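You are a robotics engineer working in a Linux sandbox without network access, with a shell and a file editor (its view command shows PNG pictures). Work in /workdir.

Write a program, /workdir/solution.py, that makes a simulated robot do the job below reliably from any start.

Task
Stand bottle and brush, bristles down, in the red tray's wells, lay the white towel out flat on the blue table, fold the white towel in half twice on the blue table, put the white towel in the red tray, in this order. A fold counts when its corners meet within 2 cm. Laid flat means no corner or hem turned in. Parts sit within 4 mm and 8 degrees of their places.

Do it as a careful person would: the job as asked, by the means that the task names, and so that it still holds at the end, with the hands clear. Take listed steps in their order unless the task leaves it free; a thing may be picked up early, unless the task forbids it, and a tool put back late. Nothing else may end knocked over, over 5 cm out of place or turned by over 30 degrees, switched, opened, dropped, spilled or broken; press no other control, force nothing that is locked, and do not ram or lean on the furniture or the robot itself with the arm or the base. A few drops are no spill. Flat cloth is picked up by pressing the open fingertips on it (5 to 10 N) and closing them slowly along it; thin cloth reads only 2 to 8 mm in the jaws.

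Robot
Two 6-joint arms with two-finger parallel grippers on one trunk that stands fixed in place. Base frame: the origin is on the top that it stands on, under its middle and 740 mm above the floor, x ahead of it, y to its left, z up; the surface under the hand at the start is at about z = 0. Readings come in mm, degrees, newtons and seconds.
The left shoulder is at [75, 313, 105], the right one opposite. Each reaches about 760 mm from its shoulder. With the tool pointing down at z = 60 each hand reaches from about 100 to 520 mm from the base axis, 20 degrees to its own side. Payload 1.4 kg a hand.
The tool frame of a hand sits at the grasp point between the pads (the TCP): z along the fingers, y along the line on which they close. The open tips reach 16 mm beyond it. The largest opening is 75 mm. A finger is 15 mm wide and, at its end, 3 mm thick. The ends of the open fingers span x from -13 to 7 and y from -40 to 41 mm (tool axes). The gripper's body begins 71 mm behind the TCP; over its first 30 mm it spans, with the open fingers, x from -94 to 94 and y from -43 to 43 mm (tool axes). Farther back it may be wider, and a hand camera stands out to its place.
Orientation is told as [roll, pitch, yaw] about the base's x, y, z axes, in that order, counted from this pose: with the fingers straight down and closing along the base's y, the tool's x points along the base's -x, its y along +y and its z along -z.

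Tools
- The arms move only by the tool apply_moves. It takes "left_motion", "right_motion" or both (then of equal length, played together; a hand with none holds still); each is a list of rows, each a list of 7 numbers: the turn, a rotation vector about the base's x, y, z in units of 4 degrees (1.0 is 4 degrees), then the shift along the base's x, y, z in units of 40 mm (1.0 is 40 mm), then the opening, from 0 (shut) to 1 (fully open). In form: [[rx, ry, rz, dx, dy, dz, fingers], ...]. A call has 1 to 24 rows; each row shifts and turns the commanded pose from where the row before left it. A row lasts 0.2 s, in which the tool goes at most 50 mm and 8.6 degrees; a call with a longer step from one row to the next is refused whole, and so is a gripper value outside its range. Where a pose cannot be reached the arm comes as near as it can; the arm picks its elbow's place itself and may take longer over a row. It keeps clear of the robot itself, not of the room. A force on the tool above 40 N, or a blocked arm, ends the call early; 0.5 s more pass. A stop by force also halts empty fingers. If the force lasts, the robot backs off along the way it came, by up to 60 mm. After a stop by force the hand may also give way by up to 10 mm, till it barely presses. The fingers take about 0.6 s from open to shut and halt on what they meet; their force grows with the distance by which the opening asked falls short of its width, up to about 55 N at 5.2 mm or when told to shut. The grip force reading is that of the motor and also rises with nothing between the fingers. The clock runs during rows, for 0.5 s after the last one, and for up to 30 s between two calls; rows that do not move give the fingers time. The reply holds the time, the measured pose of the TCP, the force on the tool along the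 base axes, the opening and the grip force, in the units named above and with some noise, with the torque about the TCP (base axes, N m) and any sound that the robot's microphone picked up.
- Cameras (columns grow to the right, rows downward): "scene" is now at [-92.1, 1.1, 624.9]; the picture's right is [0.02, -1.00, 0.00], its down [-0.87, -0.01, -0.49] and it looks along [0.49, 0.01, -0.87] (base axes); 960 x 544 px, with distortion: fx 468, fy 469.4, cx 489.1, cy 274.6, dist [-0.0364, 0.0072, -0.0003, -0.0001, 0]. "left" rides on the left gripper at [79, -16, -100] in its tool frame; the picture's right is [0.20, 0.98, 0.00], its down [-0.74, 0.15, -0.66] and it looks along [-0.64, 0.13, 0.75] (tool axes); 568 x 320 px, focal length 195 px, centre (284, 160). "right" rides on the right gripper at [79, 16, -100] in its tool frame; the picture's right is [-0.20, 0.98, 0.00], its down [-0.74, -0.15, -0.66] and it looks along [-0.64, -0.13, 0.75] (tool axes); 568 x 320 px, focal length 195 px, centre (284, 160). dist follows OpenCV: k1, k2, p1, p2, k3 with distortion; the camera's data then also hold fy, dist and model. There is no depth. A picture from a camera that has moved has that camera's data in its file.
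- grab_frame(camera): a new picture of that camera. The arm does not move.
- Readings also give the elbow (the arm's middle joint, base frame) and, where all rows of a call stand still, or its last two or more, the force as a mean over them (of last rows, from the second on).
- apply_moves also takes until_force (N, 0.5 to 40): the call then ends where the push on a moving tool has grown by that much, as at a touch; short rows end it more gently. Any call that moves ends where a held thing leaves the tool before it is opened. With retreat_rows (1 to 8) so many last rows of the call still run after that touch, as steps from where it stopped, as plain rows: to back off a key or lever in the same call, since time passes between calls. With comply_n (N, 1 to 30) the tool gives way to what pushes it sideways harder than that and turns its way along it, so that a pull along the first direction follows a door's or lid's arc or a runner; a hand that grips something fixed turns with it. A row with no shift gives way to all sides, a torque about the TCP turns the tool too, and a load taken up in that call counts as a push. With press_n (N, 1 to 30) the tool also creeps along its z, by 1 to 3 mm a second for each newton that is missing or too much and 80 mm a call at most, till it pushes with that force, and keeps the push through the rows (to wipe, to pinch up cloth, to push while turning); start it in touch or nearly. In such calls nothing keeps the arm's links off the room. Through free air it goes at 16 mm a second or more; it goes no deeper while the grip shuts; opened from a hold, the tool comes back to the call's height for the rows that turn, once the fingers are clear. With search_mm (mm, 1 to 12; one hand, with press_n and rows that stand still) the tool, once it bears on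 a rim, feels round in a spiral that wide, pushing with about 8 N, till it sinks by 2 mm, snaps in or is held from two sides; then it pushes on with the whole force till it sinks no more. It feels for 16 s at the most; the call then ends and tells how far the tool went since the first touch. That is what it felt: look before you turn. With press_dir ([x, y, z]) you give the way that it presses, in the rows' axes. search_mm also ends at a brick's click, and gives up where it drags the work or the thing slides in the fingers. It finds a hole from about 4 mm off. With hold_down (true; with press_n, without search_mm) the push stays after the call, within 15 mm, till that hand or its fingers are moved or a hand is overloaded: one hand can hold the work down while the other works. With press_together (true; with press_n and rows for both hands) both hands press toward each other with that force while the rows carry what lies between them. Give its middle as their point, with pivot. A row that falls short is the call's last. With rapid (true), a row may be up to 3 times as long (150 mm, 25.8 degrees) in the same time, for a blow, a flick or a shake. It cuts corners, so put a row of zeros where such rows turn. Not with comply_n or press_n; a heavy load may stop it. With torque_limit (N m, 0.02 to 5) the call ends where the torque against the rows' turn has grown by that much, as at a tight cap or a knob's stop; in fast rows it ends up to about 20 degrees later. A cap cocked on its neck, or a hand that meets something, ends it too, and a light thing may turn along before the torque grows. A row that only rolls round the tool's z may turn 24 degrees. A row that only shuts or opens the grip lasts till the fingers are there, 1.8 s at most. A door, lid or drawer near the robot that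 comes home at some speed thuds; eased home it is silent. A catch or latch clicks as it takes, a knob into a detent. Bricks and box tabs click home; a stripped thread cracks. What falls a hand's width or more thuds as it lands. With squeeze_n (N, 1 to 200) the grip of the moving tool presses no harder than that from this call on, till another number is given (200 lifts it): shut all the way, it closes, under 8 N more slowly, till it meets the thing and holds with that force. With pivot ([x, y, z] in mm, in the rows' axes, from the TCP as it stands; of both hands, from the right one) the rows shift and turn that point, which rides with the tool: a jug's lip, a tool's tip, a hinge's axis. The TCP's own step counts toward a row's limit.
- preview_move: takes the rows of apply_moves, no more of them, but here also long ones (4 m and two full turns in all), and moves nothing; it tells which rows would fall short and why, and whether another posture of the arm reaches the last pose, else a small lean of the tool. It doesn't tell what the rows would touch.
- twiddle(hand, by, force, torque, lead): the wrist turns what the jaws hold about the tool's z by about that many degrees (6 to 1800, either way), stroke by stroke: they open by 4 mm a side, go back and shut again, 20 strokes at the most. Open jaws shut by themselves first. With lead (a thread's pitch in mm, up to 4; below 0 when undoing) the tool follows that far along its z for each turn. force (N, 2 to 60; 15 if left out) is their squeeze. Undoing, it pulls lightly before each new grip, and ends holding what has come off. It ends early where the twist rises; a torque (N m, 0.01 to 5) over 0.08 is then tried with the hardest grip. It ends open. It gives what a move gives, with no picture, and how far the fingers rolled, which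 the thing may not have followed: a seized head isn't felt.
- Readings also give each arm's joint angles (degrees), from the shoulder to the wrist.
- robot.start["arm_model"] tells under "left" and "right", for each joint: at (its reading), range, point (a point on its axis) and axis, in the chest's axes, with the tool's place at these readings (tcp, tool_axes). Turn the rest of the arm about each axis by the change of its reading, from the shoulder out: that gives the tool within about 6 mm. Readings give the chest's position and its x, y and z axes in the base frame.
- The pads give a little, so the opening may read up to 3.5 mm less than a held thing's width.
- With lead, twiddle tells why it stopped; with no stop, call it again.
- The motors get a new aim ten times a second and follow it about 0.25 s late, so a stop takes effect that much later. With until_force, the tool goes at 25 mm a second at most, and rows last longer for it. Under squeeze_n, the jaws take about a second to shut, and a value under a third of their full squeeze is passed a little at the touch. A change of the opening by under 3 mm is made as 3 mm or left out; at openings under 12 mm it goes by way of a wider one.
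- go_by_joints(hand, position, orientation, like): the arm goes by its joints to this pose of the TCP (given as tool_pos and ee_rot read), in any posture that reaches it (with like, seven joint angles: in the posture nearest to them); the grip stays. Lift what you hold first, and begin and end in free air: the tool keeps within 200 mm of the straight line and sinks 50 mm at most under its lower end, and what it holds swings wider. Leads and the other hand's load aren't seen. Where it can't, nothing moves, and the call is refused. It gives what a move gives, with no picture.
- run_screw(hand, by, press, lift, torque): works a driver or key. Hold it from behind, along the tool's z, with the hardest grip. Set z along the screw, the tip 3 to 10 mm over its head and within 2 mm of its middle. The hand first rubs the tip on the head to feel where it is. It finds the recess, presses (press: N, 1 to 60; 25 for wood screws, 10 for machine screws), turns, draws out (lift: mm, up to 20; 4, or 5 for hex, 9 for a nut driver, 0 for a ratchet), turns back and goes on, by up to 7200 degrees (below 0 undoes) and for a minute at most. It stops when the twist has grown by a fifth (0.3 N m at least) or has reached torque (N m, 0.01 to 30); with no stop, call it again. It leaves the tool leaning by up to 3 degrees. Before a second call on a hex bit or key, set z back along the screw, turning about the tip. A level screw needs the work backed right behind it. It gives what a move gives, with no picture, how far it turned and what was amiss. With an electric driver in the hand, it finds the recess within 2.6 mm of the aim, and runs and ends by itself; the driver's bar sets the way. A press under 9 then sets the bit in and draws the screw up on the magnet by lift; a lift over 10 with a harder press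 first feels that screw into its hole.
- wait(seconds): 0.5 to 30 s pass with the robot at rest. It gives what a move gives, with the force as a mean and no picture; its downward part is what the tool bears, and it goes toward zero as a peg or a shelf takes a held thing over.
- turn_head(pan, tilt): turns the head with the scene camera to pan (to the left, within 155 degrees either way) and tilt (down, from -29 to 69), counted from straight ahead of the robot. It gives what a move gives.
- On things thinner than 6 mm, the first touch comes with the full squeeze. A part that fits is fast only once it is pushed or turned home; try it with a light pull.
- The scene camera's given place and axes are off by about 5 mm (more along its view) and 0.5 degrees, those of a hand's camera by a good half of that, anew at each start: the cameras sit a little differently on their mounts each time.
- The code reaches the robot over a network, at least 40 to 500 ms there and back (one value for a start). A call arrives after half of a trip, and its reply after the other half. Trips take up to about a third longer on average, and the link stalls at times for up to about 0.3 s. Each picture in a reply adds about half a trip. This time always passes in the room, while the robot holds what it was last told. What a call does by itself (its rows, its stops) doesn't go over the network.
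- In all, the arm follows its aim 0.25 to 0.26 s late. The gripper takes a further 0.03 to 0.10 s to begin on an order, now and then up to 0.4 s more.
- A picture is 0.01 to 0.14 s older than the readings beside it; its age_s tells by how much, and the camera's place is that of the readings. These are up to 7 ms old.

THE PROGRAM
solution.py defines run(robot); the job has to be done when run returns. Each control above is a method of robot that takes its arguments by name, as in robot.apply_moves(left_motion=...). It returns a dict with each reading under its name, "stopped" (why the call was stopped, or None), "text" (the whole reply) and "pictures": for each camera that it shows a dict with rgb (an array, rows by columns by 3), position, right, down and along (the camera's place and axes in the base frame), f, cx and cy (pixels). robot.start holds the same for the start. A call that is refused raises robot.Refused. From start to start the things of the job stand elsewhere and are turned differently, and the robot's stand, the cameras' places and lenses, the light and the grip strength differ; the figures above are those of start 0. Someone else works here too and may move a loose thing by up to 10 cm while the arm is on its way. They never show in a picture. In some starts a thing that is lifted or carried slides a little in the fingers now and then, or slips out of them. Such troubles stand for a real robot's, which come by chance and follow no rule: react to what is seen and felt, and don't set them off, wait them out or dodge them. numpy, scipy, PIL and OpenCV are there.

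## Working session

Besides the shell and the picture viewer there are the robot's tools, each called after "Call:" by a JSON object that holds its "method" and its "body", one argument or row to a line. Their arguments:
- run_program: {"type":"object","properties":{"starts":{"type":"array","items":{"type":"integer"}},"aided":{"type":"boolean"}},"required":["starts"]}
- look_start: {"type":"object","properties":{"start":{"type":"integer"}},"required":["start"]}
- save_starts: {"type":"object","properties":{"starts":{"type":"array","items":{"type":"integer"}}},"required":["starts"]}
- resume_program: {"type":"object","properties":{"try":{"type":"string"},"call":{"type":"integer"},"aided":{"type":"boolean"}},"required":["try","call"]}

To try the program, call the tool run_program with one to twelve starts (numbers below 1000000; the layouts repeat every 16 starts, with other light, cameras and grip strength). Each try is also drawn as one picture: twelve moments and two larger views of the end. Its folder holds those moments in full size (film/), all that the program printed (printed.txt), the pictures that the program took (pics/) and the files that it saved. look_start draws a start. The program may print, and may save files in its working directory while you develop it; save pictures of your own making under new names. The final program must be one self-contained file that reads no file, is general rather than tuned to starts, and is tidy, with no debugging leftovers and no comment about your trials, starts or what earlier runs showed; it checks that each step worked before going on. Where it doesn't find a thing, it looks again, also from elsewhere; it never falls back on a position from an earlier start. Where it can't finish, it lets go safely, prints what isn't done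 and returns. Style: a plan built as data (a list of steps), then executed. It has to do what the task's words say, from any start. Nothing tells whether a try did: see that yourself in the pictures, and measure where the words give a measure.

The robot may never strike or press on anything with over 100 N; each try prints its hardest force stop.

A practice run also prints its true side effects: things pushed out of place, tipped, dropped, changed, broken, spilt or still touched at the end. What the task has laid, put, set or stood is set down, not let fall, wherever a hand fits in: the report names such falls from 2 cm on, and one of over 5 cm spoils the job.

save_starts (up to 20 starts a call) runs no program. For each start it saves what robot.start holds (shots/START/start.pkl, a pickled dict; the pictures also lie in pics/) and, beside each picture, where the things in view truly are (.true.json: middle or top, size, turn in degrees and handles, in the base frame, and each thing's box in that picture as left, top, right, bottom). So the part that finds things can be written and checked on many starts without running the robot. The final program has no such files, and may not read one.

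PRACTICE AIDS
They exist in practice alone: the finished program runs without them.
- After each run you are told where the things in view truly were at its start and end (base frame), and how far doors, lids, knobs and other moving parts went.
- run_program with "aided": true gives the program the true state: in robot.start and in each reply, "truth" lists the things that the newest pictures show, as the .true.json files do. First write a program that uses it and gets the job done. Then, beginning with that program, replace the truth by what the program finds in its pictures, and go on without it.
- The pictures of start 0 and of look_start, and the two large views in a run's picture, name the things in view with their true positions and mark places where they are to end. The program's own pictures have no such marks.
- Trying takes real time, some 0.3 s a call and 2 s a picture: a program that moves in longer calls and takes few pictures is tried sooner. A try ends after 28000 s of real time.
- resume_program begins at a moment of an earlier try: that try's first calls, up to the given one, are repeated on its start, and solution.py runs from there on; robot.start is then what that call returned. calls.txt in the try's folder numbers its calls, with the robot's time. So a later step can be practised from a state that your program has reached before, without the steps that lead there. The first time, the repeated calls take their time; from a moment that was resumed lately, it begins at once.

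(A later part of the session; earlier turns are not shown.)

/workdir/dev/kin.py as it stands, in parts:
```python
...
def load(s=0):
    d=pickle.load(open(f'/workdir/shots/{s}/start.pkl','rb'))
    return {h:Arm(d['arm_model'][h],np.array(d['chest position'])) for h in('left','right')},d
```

View /tmp/a.png

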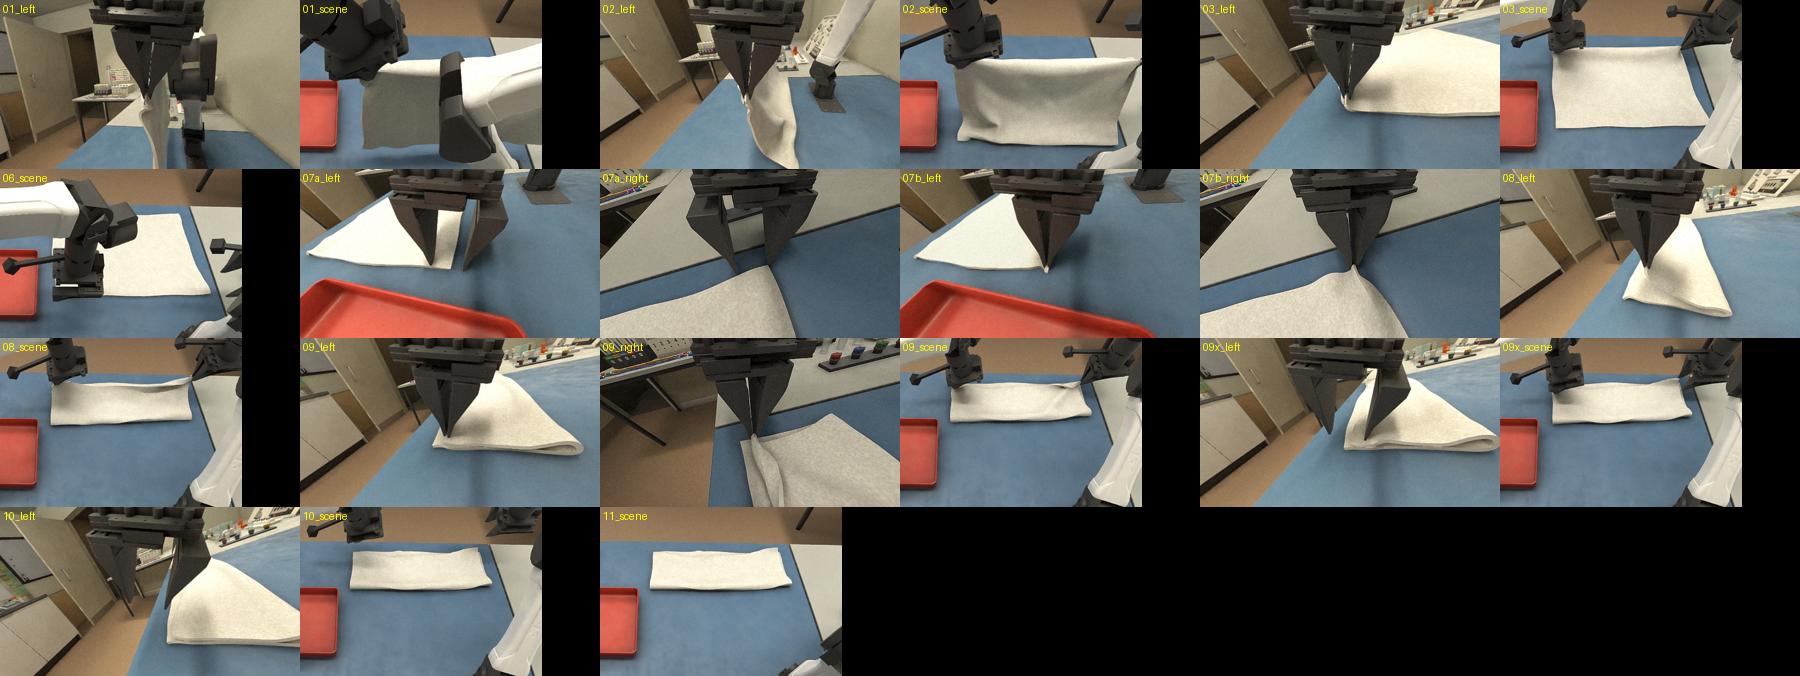

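```bash
cd /workdir; ls; ls dev runs; cat dev/lib0.py; cat dev/e7.py
```

```text
dev
pics
runs
shots
solution.py
start0
dev:
e1.py
e2.py
e3.py
e4.py
e5.py
e6.py
e7.py
kin.py
lib0.py
sheet.py
zoom.py

runs:
002_start0
003_start0
004_start0
005_start0
006_start0
007_start0
008_start0
009_start0
010_start0
011_start0
import numpy as np, time, pickle, cv2
from scipy.spatial.transform import Rotation as Ro
HANDS=('left','right')
DOWN=np.diag([-1.,1,-1])
def tool(az,tilt,roll=0):
    return Ro.from_euler('ZY',[az,-tilt],degrees=True).as_matrix()@DOWN@Ro.from_euler('z',roll,degrees=True).as_matrix()
def rv(R): return Ro.from_matrix(R).as_rotvec(degrees=True)
def rot(v): return Ro.from_rotvec(v,degrees=True).as_matrix()
class Bot:
    def __init__(s,robot):
        s.r=robot; s.now=robot.start; s.log=[]
        s.aim={h:s.pose(h) for h in HANDS}
        s.grip={h:min(1,max(0,s.now[h+'_opening']/75.)) if s.now[h+'_opening']>12 else 0 for h in HANDS}
    def pose(s,h):
        return np.array(s.now[h+'_tool_pos'],float),Ro.from_euler('xyz',s.now[h+'_ee_rot'],degrees=True).as_matrix()@DOWN
    def show(s,tag,hs=HANDS):
        n=s.now
        print(f"{tag:14s} t={n['clock']}",*[f"{h[0].upper()} {n[h+'_tool_pos']} {n[h+'_ee_rot']} F{n[h+'_contact_force']} o{n[h+'_opening']} g{n[h+'_finger_force']}" for h in hs],(n['stopped'] or '')[:40],*[v for k,v in n.items() if 'reach' in k])
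    def play(s,rows,**kw):
        n=max(len(r) for r in rows.values())
        for i in range(0,n,24):
            s.now=s.r.apply_moves(**{h+'_motion':[list(map(float,x)) for x in r[i:i+24]] for h,r in rows.items()},**kw)
            if s.now['stopped']: break
        for h,r in rows.items():
            s.grip[h]=r[-1][6]
            if s.now['stopped'] or 'press_n' in kw: s.aim[h]=s.pose(h)
            else:
                p,R=s.aim[h]
                for x in r: p=p+np.array(x[3:6])*40; R=rot(np.array(x[:3])*4)@R
                s.aim[h]=(p,R)
    def path(s,paths,step=35,turn=7.5,grip=None,**kw):
        cur={h:s.aim[h] for h in paths}; rows={h:[] for h in paths}
        for k in range(len(next(iter(paths.values())))):
            d={h:(np.array(w[k][0],float)-cur[h][0],rv((cur[h][1] if w[k][1] is None else w[k][1])@cur[h][1].T)) for h,w in paths.items()}
            n=max(1,int(np.ceil(max(max(np.linalg.norm(a)/step,np.linalg.norm(b)/turn) for a,b in d.values()))))
            for h,(a,b) in d.items():
                rows[h]+=[[*(b/n/4),*(a/n/40),s.grip[h] if grip is None else grip]]*n
                cur[h]=(cur[h][0]+a,rot(b)@cur[h][1])
        s.play(rows,**kw)
    def go(s,h,p,R=None,**kw): s.path({h:[(p,R)]},**kw)
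    def by(s,h,d,**kw): s.path({h:[(s.aim[h][0]+np.array(d),None)]},**kw)
    def joints(s,h,p,R):
        s.now=s.r.go_by_joints(hand=h,position=list(map(float,p)),orientation=list(map(float,Ro.from_matrix(R@DOWN).as_euler('xyz',degrees=True))))
        s.aim[h]=s.pose(h)
    def fingers(s,h,g,n=1,**kw):
        g0=s.grip[h]
        s.play({h:[[0]*6+[g0+(g-g0)*(i+1)/n] for i in range(n)]},**kw)
    def pic(s,c,tag=None):
        r=s.r.grab_frame(camera=c); p=r['pictures'][c]
        s.truth=r.get('truth')
        if tag: cv2.imwrite(f'{tag}_{c}.png',p['rgb'][:,:,::-1])
        s.log.append((tag,c,{k:v for k,v in p.items() if k!='rgb'},{k:v for k,v in s.now.items() if k not in('pictures','text')},s.truth))
        pickle.dump(s.log,open('log.pkl','wb'))
        return p
    def towel(s,tag=None):
        s.pic('scene',tag)
        t=s.truth if isinstance(s.truth,list) else s.truth['things']
        for x in t:
            if 'towel' in x['name']:
                c=np.array(x['own_corners']); print('  towel',tag,x['own_corners'],x['top_z'],x['lies_open'],'sides',np.linalg.norm(c-np.roll(c,-1,0),axis=1).round(), {k:v for k,v in x.items() if k not in('name','centre','corners','top_z','own_corners','lies_open','box')}); return c
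BASE={'left':np.array([60.,300]),'right':np.array([60.,-300])}
def azim(h,p):
    d=np.array(p[:2])-BASE[h]; return np.degrees(np.arctan2(d[1],d[0])),np.linalg.norm(d)
def leaned(h,p,az,lean):
    a=np.radians(azim(h,p)[0]); return rot(lean*np.array([np.sin(a),-np.cos(a),0]))@tool(az,0)
def need(h,p):
    r=azim(h,p)[1]
    for t in range(0,91,2):
        a=np.radians(t)
        wr=r-20-240*np.sin(a)+44*np.cos(a); wz=p[2]-105+240*np.cos(a)+44*np.sin(a)
        d=np.hypot(wr,wz)
        if d>503: continue
        fore=np.degrees(np.arctan2(wz,wr)-np.arccos(np.clip((d*d+252.3**2-264**2)/(2*d*252.3),-1,1)))-13.75
        if fore-(t-90)<84: return t
    return 90
def settle(b,T,tol=1.5,n=3,axes=(1,1,1)):
    for i in range(n):
        e={h:(np.array(T[h])-b.pose(h)[0])*axes for h in T}
        if max(np.linalg.norm(x) for x in e.values())<tol: break
        b.path({h:[(b.aim[h][0]+e[h],None)] for h in T})
def pinch(b,h,p,R,op,tag=None,press=7,shift=np.zeros(3),n=None,top=36,**kw):
    b.go(h,[p[0],p[1],65],R,grip=op/75)
    b.go(h,[p[0],p[1],top])
    e=np.array([p[0],p[1],top])-b.pose(h)[0]; e[2]=0
    b.by(h,e+[0,0,-top],step=6,until_force=4); b.show('touch',[h])
    if tag: b.pic(h,tag+'a')
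    g=op/75; n=n or int(op/12)
    b.play({h:[[0]*6+[g]]*4+[[0]*3+list(shift/n/40)+[g*(1-(i+1)/n)] for i in range(n)]+[[0]*7]*3},press_n=press,press_dir=[0,0,-1],**kw); b.show('pinched',[h])
    if b.now['stopped']: print(b.now['stopped'])
    if tag: b.pic(h,tag+'b')
def both(b,ws,**k): b.path({h:[w[h] for w in ws] for h in ws[0]},**k)
def ori(h,p,az): return (np.array(p,float),leaned(h,p,az,need(h,p)+3))
def park(b,hs=HANDS):
    b.path({h:[([200,480*(1 if h=='left' else -1),170],tool(50*(1 if h=='left' else -1),20))] for h in hs},step=45)
def unit(v): v=np.array(v,float); v[2]=0; return v/np.linalg.norm(v)
def ang(v): return np.degrees(np.arctan2(v[1],v[0]))
def edge_pinch(b,h,e,v,az,op,inner,phi,mode,tag,press=7,n=None):
    axis=np.cross([0,0,-1.],v)
    R=rot(axis*phi)@tool(az,0)
    w=R[:,1]*np.sign(R[:,1]@v)
    p=e+v*(inner-op/2*(w@v))-R[:,2]*16
    pinch(b,h,p,R,op,tag,shift=v*op/2*mode,press=press,n=n,top=38+op/2*np.sin(np.radians(phi)))
def sync(b):
    for h in HANDS: b.aim[h]=b.pose(h)
def unpress(b,h,dz=25):
    b.by(h,[0,0,dz]); b.aim[h]=b.pose(h)
def squeeze(b,h):
    for i in range(2):
        if b.now[h+'_finger_force']>45: break
        b.play({h:[[0]*7]}); b.show('resq',[h])
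def run(robot):
    b=Bot(robot)
    W=382
    def way(x,z): return {'left':ori('left',[x,-208+W/2,z],-90),'right':ori('right',[x,-208-W/2,z],-90)}
    def look(tag): b.show(tag); b.towel(tag); b.pic('left',tag)
    both(b,[way(380,325),way(260,325),way(150,325)],step=25); look('01')
    both(b,[way(165,290),way(270,215)],step=15); look('02')
    both(b,[way(370,130),way(440,60),way(480,34)],step=18); look('03')
    b.play({h:[[0]*6+[.8]]*2 for h in HANDS})
    b.path({h:[ori(h,b.aim[h][0]+[0,0,70],-90)] for h in HANDS})
    both(b,[way(200,110)])
    c=b.towel('06')
    NL,NR,FL,FR=c[3],c[0],c[2],c[1]
    u=unit(FL+FR-NL-NR); v=np.array([-u[1],u[0],0])
    P={'left':NL-v*14,'right':NR+v*14}
    for h in HANDS:
        edge_pinch(b,h,P[h],u,ang(-v),42,24,8,.9,'07',n=6); squeeze(b,h)
        unpress(b,h,15)
    S={h:b.pose(h)[0] for h in HANDS}
    dd=(FL+FR-NL-NR)/2; dd[2]=0
    def way(t,z):
        return {h:ori(h,np.r_[(S[h]+(dd-u*44)*t)[:2],z],ang(-v)) for h in HANDS}
    both(b,[way(.08,65),way(.28,115),way(.5,135),way(.7,118),way(.85,85)],step=18); look('08')
    both(b,[way(.95,52),way(1,32)],step=10); look('09'); b.pic('right','09')
    b.play({h:[[0]*6+[.6]]*2 for h in HANDS}); look('09x')
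    b.path({h:[ori(h,b.aim[h][0]+u*30+[0,0,3],-90),ori(h,b.aim[h][0]+u*30+[0,0,70],-90)] for h in HANDS},step=12); look('10')
    park(b); c=b.towel('11')
```

```bash
cd /workdir; cat dev/kin.py; cat shots/0/pics/000_scene.true.json | head -150; ls shots/0 shots/0/pics
```

```text
import numpy as np, pickle
from scipy.spatial.transform import Rotation as Ro
from scipy.optimize import least_squares
R0=np.diag([-1.,1,-1])
class Arm:
    def __init__(s,m,chest):
        idx=[0,1,3,4,5,6]
        s.at=np.array(m['at'])[idx]; s.rng=np.array(m['range'])[idx]
        s.pt=np.array(m['point'])[idx]+chest; s.ax=np.array(m['axis'])[idx]
        s.ax/=np.linalg.norm(s.ax,axis=1)[:,None]
        s.tcp=np.array(m['tcp'])+chest; s.R=np.array(m['tool_axes']).T
    def fk(s,q,all=False):
        R=np.eye(3);t=np.zeros(3);pts=[]
        for i in range(6):
            pts.append(R@s.pt[i]+t)
            r=Ro.from_rotvec(s.ax[i]*np.radians(q[i]-s.at[i])).as_matrix()
            t=t+R@(s.pt[i]-r@s.pt[i]);R=R@r
        if all: return R@s.tcp+t,R@s.R,np.array(pts)
        return R@s.tcp+t,R@s.R
    def ik(s,p,R,q0=None):
        if q0 is None:
            q0=s.at.copy()
        def f(q):
            a,b=s.fk(q); return np.r_[a-p,200*Ro.from_matrix(b@R.T).as_rotvec()]
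        r=least_squares(f,np.clip(q0,s.rng[:,0]+.1,s.rng[:,1]-.1),bounds=(s.rng[:,0],s.rng[:,1]),max_nfev=40)
        return r.x,np.linalg.norm(r.fun)
def tool(az,tilt,roll=0):
    return (Ro.from_euler('z',az,degrees=True)*Ro.from_euler('y',-tilt,degrees=True)).as_matrix()@R0@Ro.from_euler('z',roll,degrees=True).as_matrix()
def load(s=0):
    d=pickle.load(open(f'/workdir/shots/{s}/start.pkl','rb'))
    return {h:Arm(d['arm_model'][h],np.array(d['chest position'])) for h in('left','right')},d
{"time_s": 0.0, "things": [{"name": "green spotter bottle", "centre": [471.0, 396.0, 62.0], "size": [38.0, 38.0, 124.0], "yaw": 180.0, "tilt": 0, "foot_top_z": [0.0, 124.0], "box": [231, 108, 278, 173]}, {"name": "tamping brush", "centre": [511.0, 201.0, 53.0], "size": [26.0, 34.0, 106.0], "yaw": -144.0, "tilt": 0, "foot_top_z": [0.0, 106.0], "box": [361, 97, 390, 157]}, {"name": "white towel", "centre": [343.0, -215.0, 9.0], "corners": [[555.0, -96.0, 18.0], [234.0, -71.0, 3.0], [179.0, -355.0, 3.0], [414.0, -362.0, 17.0]], "top_z": 42.0, "own_corners": [[350.0, -307.0, 9.0], [555.0, -96.0, 18.0], [234.0, -71.0, 3.0], [179.0, -355.0, 3.0]], "lies_open": 0.67, "box": [529, 125, 737, 322]}, {"name": "blue table", "top": [265.0, 10.0, 0.0], "size": [920.0, 620.0], "yaw": -90.0}, {"name": "red tray", "top": [265.0, 168.0, 4.0], "size": [256.0, 192.0], "yaw": 90.0}, {"name": "red tray", "centre": [265.0, 200.0, 18.0], "size": [330.0, 200.0, 35.0], "yaw": 90.0, "tilt": 0, "foot_top_z": [0.0, 35.0], "box": [228, 200, 469, 328]}, {"name": "red carpet disc", "centre": [291.0, -570.0, 24.0], "size": [21.0, 21.0, 13.0], "yaw": 90.0, "tilt": 0, "foot_top_z": [17.0, 30.0], "box": [848, 244, 866, 259]}, {"name": "blue carpet disc", "centre": [237.0, -570.0, 24.0], "size": [21.0, 21.0, 13.0], "yaw":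 90.0, "tilt": 0, "foot_top_z": [17.0, 30.0], "box": [860, 274, 880, 290]}, {"name": "clear press plate", "centre": [255.0, 830.0, 20.0], "size": [140.0, 56.0, 5.0], "yaw": 90.0, "tilt": 0, "foot_top_z": [17.0, 22.0]}, {"name": "disc stand", "centre": [210.0, -570.0, 9.0], "size": [45.0, 205.0, 17.0], "yaw": 90.0, "tilt": 0, "foot_top_z": [0.0, 17.0], "box": [837, 246, 913, 372]}, {"name": "clear press plate", "centre": [165.0, 830.0, 20.0], "size": [140.0, 56.0, 5.0], "yaw": 90.0, "tilt": 0, "foot_top_z": [17.0, 22.0]}, {"name": "green carpet disc", "centre": [183.0, -570.0, 24.0], "size": [21.0, 21.0, 13.0], "yaw": 90.0, "tilt": 0, "foot_top_z": [17.0, 30.0], "box": [874, 308, 895, 324]}, {"name": "plate board", "centre": [165.0, 830.0, 9.0], "size": [130.0, 240.0, 17.0], "yaw": 90.0, "tilt": 0, "foot_top_z": [0.0, 17.0]}, {"name": "collecting vial", "centre": [300.0, -665.0, 28.0], "size": [22.0, 22.0, 56.0], "yaw": 90.0, "tilt": 0, "foot_top_z": [0.0, 56.0], "box": [895, 230, 938, 261]}, {"name": "yellow carpet disc", "centre": [129.0, -570.0, 24.0], "size": [21.0, 21.0, 13.0], "yaw": 90.0, "tilt": 0, "foot_top_z": [17.0, 30.0], "box": [889, 343, 910, 360]}, {"name": "collecting vial", "centre": [248.0, -665.0, 28.0], "size": [22.0, 22.0, 56.0], "yaw": 90.0, "tilt": 0, "foot_top_z": [0.0, 56.0], "box": [909, 260, 954, 290]}]}shots/0:
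pics
start.pkl

shots/0/pics:
000_left.json
000_left.png
000_left.true.json
000_right.json
000_right.png
000_right.true.json
000_scene.json
000_scene.png
000_scene.true.json
```

View /workdir/start0/pics/000_scene.png

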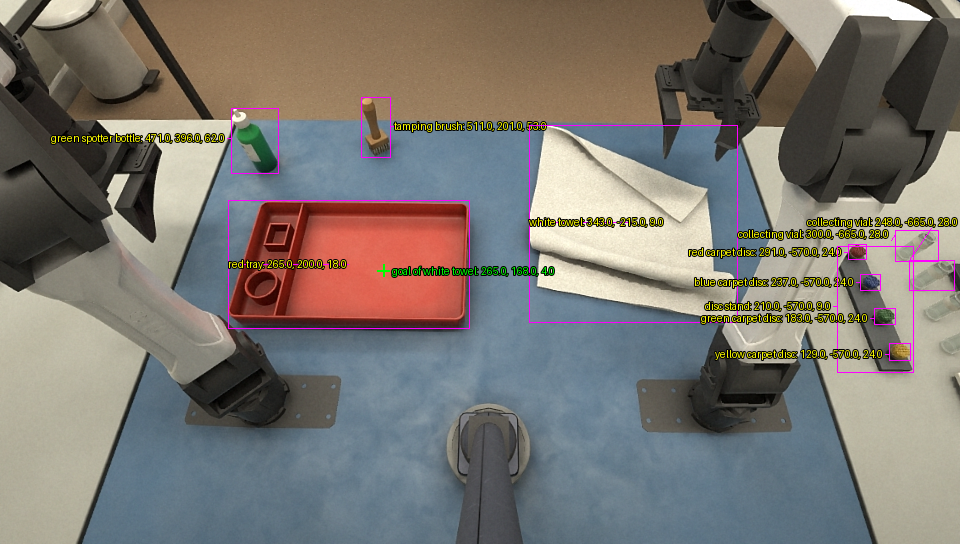

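```bash
cd /workdir; cat dev/sheet.py dev/zoom.py; python -c "
import cv2,numpy as np,pickle
ims=[]
for s in range(16):
    d=pickle.load(open(f'shots/{s}/start.pkl','rb'))
    im=d['pictures']['scene']['rgb'][:,:,::-1].copy()
    im=cv2.resize(im,(480,272),interpolation=cv2.INTER_AREA)
    cv2.putText(im,str(s),(5,20),0,.7,(0,255,255),2)
    ims.append(im)
cv2.imwrite('/tmp/a.png',np.vstack([np.hstack(ims[i*4:i*4+4]) for i in range(4)]))
"; tail -30 runs/011_start0/printed.txt; tail -8 runs/011_start0/calls.txt; ls runs/011_start0
```

```text
import sys,glob,os
from PIL import Image,ImageDraw
d=sys.argv[1]; pat=sys.argv[2] if len(sys.argv)>2 else '*'
cols=int(sys.argv[3]) if len(sys.argv)>3 else 4
fs=sorted(f for p in pat.split(',') for f in glob.glob(f'{d}/{p}.png') if 'film' not in os.path.basename(f))
w=1800//cols; h=w*320//568
W=Image.new('RGB',(w*cols,h*((len(fs)+cols-1)//cols)))
for i,f in enumerate(fs):
    im=Image.open(f).convert('RGB')
    if im.width==960 and len(sys.argv)>4: im=im.crop(eval(sys.argv[4]))
    if im.width==568: im=im.rotate(180)
    im.thumbnail((w,h)) if im.width>w else None
    if im.width<w and im.height<h:
        k=min(w/im.width,h/im.height); im=im.resize((int(im.width*k),int(im.height*k)),Image.LANCZOS)
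    ImageDraw.Draw(im).text((3,3),os.path.basename(f)[:-4],fill='yellow')
    W.paste(im,((i%cols)*w,(i//cols)*h))
W.save('/tmp/a.png')
import sys,glob,os
from PIL import Image,ImageDraw
d=sys.argv[1]; cols=int(sys.argv[3]); box=eval(sys.argv[4])
fs=sorted(f for p in sys.argv[2].split(',') for f in glob.glob(f'{d}/{p}.png'))
w=min(1800//cols,(box[2]-box[0])*4); h=w*(box[3]-box[1])//(box[2]-box[0])
W=Image.new('RGB',(w*cols,h*((len(fs)+cols-1)//cols)))
for i,f in enumerate(fs):
    im=Image.open(f).convert('RGB')
    if im.width==568: im=im.rotate(180)
    im=im.crop(box).resize((w,h),Image.LANCZOS)
    ImageDraw.Draw(im).text((3,3),os.path.basename(f)[:-4],fill='yellow')
    W.paste(im,((i%cols)*w,(i//cols)*h))
W.save('/tmp/a.png')
01             t=49.0 L [159.8, -22.6, 325.1] [16.0, -39.2, -96.3] F[1.3, -4.4, 4.5] o3.7 g54.9 R [165.1, -405.9, 333.6] [43.9, -34.2, -105.6] F[2.4, 0.7, -1.1] o3.4 g43.7  row 15 (row 15: joint 4 at its end (1 is at the shoulder); short by 15.0 mm and 2.0 degrees)
  towel 01 [[158.0, -444.0, 75.0], [194.0, -429.0, 331.0], [163.0, -21.0, 297.0], [153.0, -28.0, 56.0]] 339.0 0.12 sides [259. 411. 241. 416.] {}
02             t=53.2 L [274.6, -17.8, 216.0] [13.7, -17.8, -92.4] F[-0.1, -1.4, -0.8] o3.7 g55.2 R [282.1, -397.5, 221.5] [17.2, -4.0, -92.0] F[-2.4, 2.1, -4.3] o3.4 g43.6 
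  towel 02 [[209.0, -433.0, 3.0], [306.0, -409.0, 193.0], [277.0, -8.0, 191.0], [196.0, -19.0, 3.0]] 220.0 0.39 sides [215. 402. 205. 414.] {}
03             t=58.2 L [482.1, -18.4, 39.5] [19.5, -13.8, -92.7] F[-1.4, 0.7, -0.3] o3.7 g55.3 R [494.2, -399.4, 45.0] [5.0, 2.0, -91.6] F[-2.4, 0.9, -0.6] o3.4 g42.9 
  towel 03 [[249.0, -436.0, 3.0], [513.0, -406.0, 10.0], [487.0, -7.0, 16.0], [230.0, -14.0, 3.0]] 45.0 0.93 sides [266. 400. 257. 422.] {}
  towel 06 [[249.0, -436.0, 3.0], [543.0, -415.0, 3.0], [522.0, -4.0, 3.0], [230.0, -14.0, 3.0]] 11.0 1.0 sides [295. 412. 292. 422.] {}
touch          t=69.5 L [233.7, -26.0, 24.0] [8.8, 0.3, -88.3] F[-2.1, 2.9, 0.1] o41.5 g0.1 stopped in row 6 (left hand): the force 
pinched        t=73.2 L [250.5, -26.3, 21.8] [9.8, -0.5, -87.9] F[-2.6, 2.2, 8.3] o2.4 g54.5 
touch          t=79.8 R [255.7, -422.5, 21.6] [10.2, 1.4, -88.7] F[-1.1, 0.6, 0.5] o41.5 g0.1 stopped in row 8 (right hand): the force
pinched        t=83.5 R [271.5, -417.8, 16.9] [10.2, 2.6, -88.7] F[-4.1, 1.2, 9.8] o4.4 g6.6 
resq           t=84.9 R [271.6, -417.8, 16.9] [10.2, 2.6, -88.7] F[-4.5, 0.0, 7.6] o4.4 g6.6 
resq           t=85.8 R [271.7, -417.8, 16.9] [10.2, 2.6, -88.7] F[-3.8, 0.4, 9.0] o4.4 g6.4 
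08             t=90.9 L [459.1, -14.4, 88.7] [17.2, -15.1, -89.0] F[-2.0, 1.1, 0.1] o2.4 g55.0 R [480.9, -409.2, 89.4] [6.3, -2.3, -86.8] F[-2.3, -0.2, -0.4] o4.4 g5.6 
  towel 08 [[483.0, -411.0, 73.0], [539.0, -417.0, 3.0], [519.0, 0.0, 3.0], [460.0, -11.0, 75.0]] 85.0 0.54 sides [ 90. 417.  94. 401.] {}
09             t=94.0 L [496.7, -11.7, 34.8] [19.3, -15.3, -89.4] F[-4.2, 1.7, -0.8] o2.4 g55.2 R [517.7, -407.4, 35.9] [8.2, -2.8, -87.1] F[-4.8, 1.7, -0.3] o4.4 g6.1 
  towel 09 [[520.0, -409.0, 19.0], [540.0, -416.0, 6.0], [522.0, 0.0, 3.0], [498.0, -8.0, 21.0]] 31.0 0.52 sides [ 25. 416.  31. 402.] {}
09x            t=97.4 L [500.6, -12.8, 36.1] [20.2, -15.7, -89.4] F[-2.0, 1.9, 0.6] o44.9 g0.1 R [517.0, -408.0, 36.1] [8.1, -2.8, -87.2] F[-0.8, 0.1, -0.6] o44.5 g0.1 
  towel 09x [[538.0, -406.0, 25.0], [540.0, -417.0, 4.0], [509.0, 0.0, 3.0], [499.0, -3.0, 11.0]] 25.0 0.52 sides [ 24. 418.  13. 405.] {}
10             t=100.8 L [530.5, -12.3, 90.4] [31.0, -19.2, -95.3] F[-0.2, 0.8, -1.4] o44.9 g0.1 R [552.7, -406.6, 93.6] [21.3, -5.4, -91.0] F[4.9, -1.5, -0.2] o44.5 g0.0 
  towel 10 [[544.0, -406.0, 21.0], [540.0, -417.0, 3.0], [530.0, -5.0, 3.0], [519.0, -7.0, 16.0]] 21.0 0.53 sides [ 21. 412.  17. 400.] {}
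  towel 11 [[544.0, -406.0, 21.0], [540.0, -417.0, 3.0], [530.0, -5.0, 3.0], [519.0, -7.0, 16.0]] 21.0 0.53 sides [ 21. 412.  17. 400.] {}
59 97.4 s apply_moves
60 97.6 s grab_frame
61 98.0 s grab_frame
62 100.8 s apply_moves
63 101.0 s grab_frame
64 101.5 s grab_frame
65 106.2 s apply_moves
66 106.5 s grab_frame
01_left.png
01_scene.png
02_left.png
02_scene.png
03_left.png
03_scene.png
06_scene.png
07a_left.png
07a_right.png
07b_left.png
07b_right.png
08_left.png
08_scene.png
09_left.png
09_right.png
09_scene.png
09x_left.png
09x_scene.png
10_left.png
10_scene.png
11_scene.png
calls.txt
film
film.png
log.pkl
pics
printed.txt
solution.py
```

View /tmp/a.png

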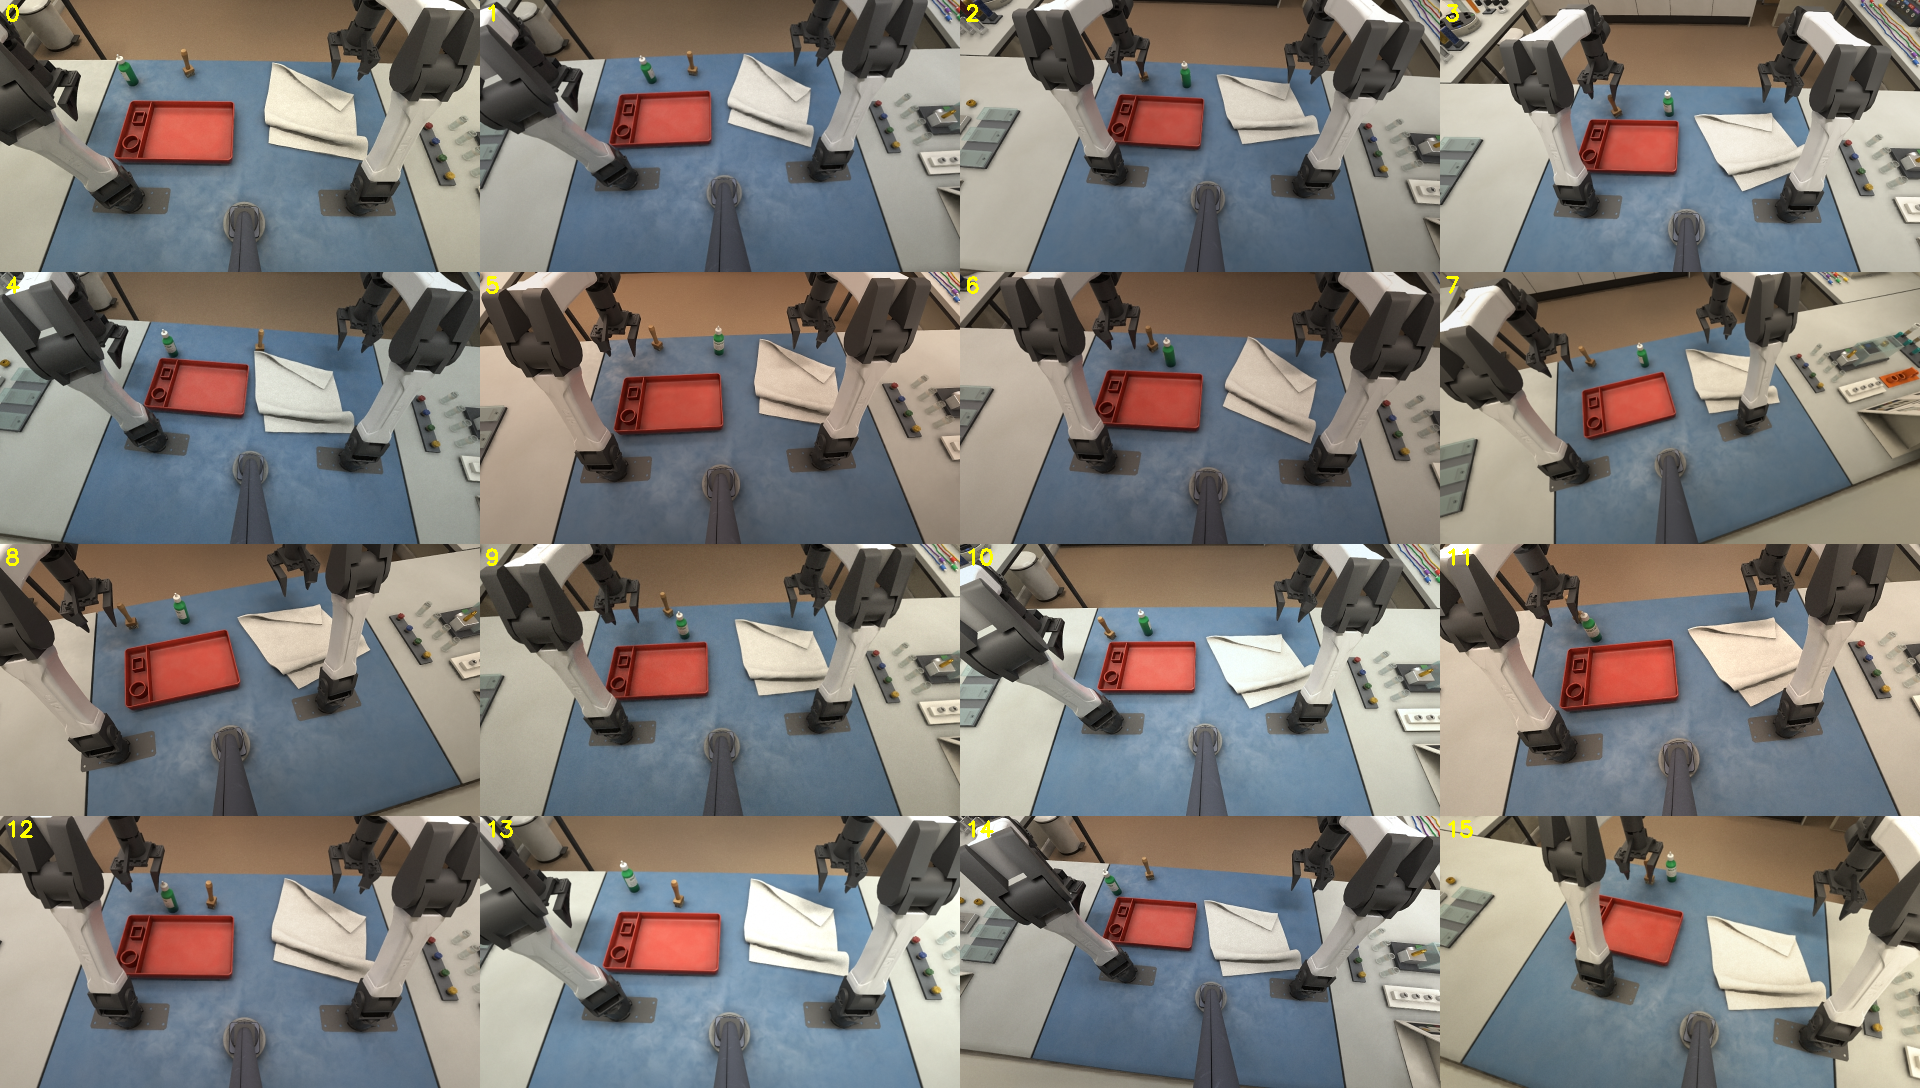

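```bash
cd /workdir; python dev/zoom.py runs/011_start0 '06_scene,11_scene' 2 '(460,90,800,330)'; cat dev/e5.py | tail -40
```

```text
def run(robot):
    b=Bot(robot)
    c=b.towel('00')
    park(b,['right'])
    b.go('left',[250,300,170],tool(0,20)); b.go('left',[250,0,130],tool(-20,10))
    w=unit(c[3]-c[2]); u2=np.array([-w[1],w[0],0])
    pinch(b,'left',c[2]+u2*13+w*28,tool(ang(u2),0),44,'01',n=6)
    b.path({'left':[ori('left',b.aim['left'][0]+[0,10,50],ang(u2)),ori('left',[190,20,100],-30)]},step=20)
    c=b.towel('02')
    u=unit(c[1]-b.pose('left')[0]); v=np.array([u[1],-u[0],0])
    b.go('right',[450,-250,150],tool(10,25))
    pinch(b,'right',c[1]-u*24+v*27,tool(ang(u),22),44,'03',n=6)
    b.by('right',[0,0,30]); b.show('lifted')
    S={h:b.pose(h)[0] for h in HANDS}
    m0=(S['left']+S['right'])/2; d=S['right']-S['left']; w0=np.linalg.norm(d[:2]); a0=ang(d)
    m1=np.array([490,-208,325]); W=378
    def way(m,a,w,t=1):
        e=np.array([np.cos(np.radians(a)),np.sin(np.radians(a)),0])*w/2+[0,0,d[2]/2*(1-t)]
        return {'left':ori('left',m-e,-30-60*t),'right':ori('right',m+e,(a0+10)*(1-t)-90*t)}
    both(b,[way(m0+(m1-m0)*[t,t,t**.7],a0+(-90-a0)*t,w0+(W-w0)*t,t) for t in np.linspace(0,1,9)[1:]],step=25); b.show('hang'); b.towel('04')
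    both(b,[way(np.array([510,-208,285]),-90,W)]+[way(np.array([510-285*t,-208,285-255*t]),-90,W) for t in (.25,.5,.75,1)],step=20); b.show('lay'); b.towel('05'); b.pic('left','05'); b.pic('right','05')
    b.play({h:[[0]*6+[.9]]*2 for h in HANDS}); b.pic('left','05x')
    b.path({h:[(b.aim[h][0]+[0,0,80],None)] for h in HANDS})
    c=b.towel('06')
    NL,NR,FL,FR=c[2],c[1],c[3],c[0]
    u=unit(FL+FR-NL-NR); v=np.array([-u[1],u[0],0])
    P={'left':NL+u*25-v*14,'right':NR+u*25+v*14}
    for h in HANDS:
        pinch(b,h,P[h],tool(ang(-v),0),42,'07',shift=u*18,n=6)
    S={h:b.pose(h)[0] for h in HANDS}
    dd=(FL+FR-NL-NR)/2; dd[2]=0
    def way(t,z):
        return {h:ori(h,np.r_[(S[h]+(dd-u*78)*t)[:2],z],ang(-v)) for h in HANDS}
    def look(tag): b.show(tag); b.towel(tag); b.pic('left',tag)
    both(b,[way(.05,55),way(.25,100),way(.5,120),way(.7,105),way(.85,75)],step=18); look('08')
    both(b,[way(.95,50),way(1,34)],step=10); look('09'); b.pic('right','09')
    b.play({h:[[0]*6+[1]]*2 for h in HANDS}); look('09x')
    b.path({h:[ori(h,b.aim[h][0]+[0,0,70],-90)] for h in HANDS}); look('10')
    park(b); c=b.towel('11')
```

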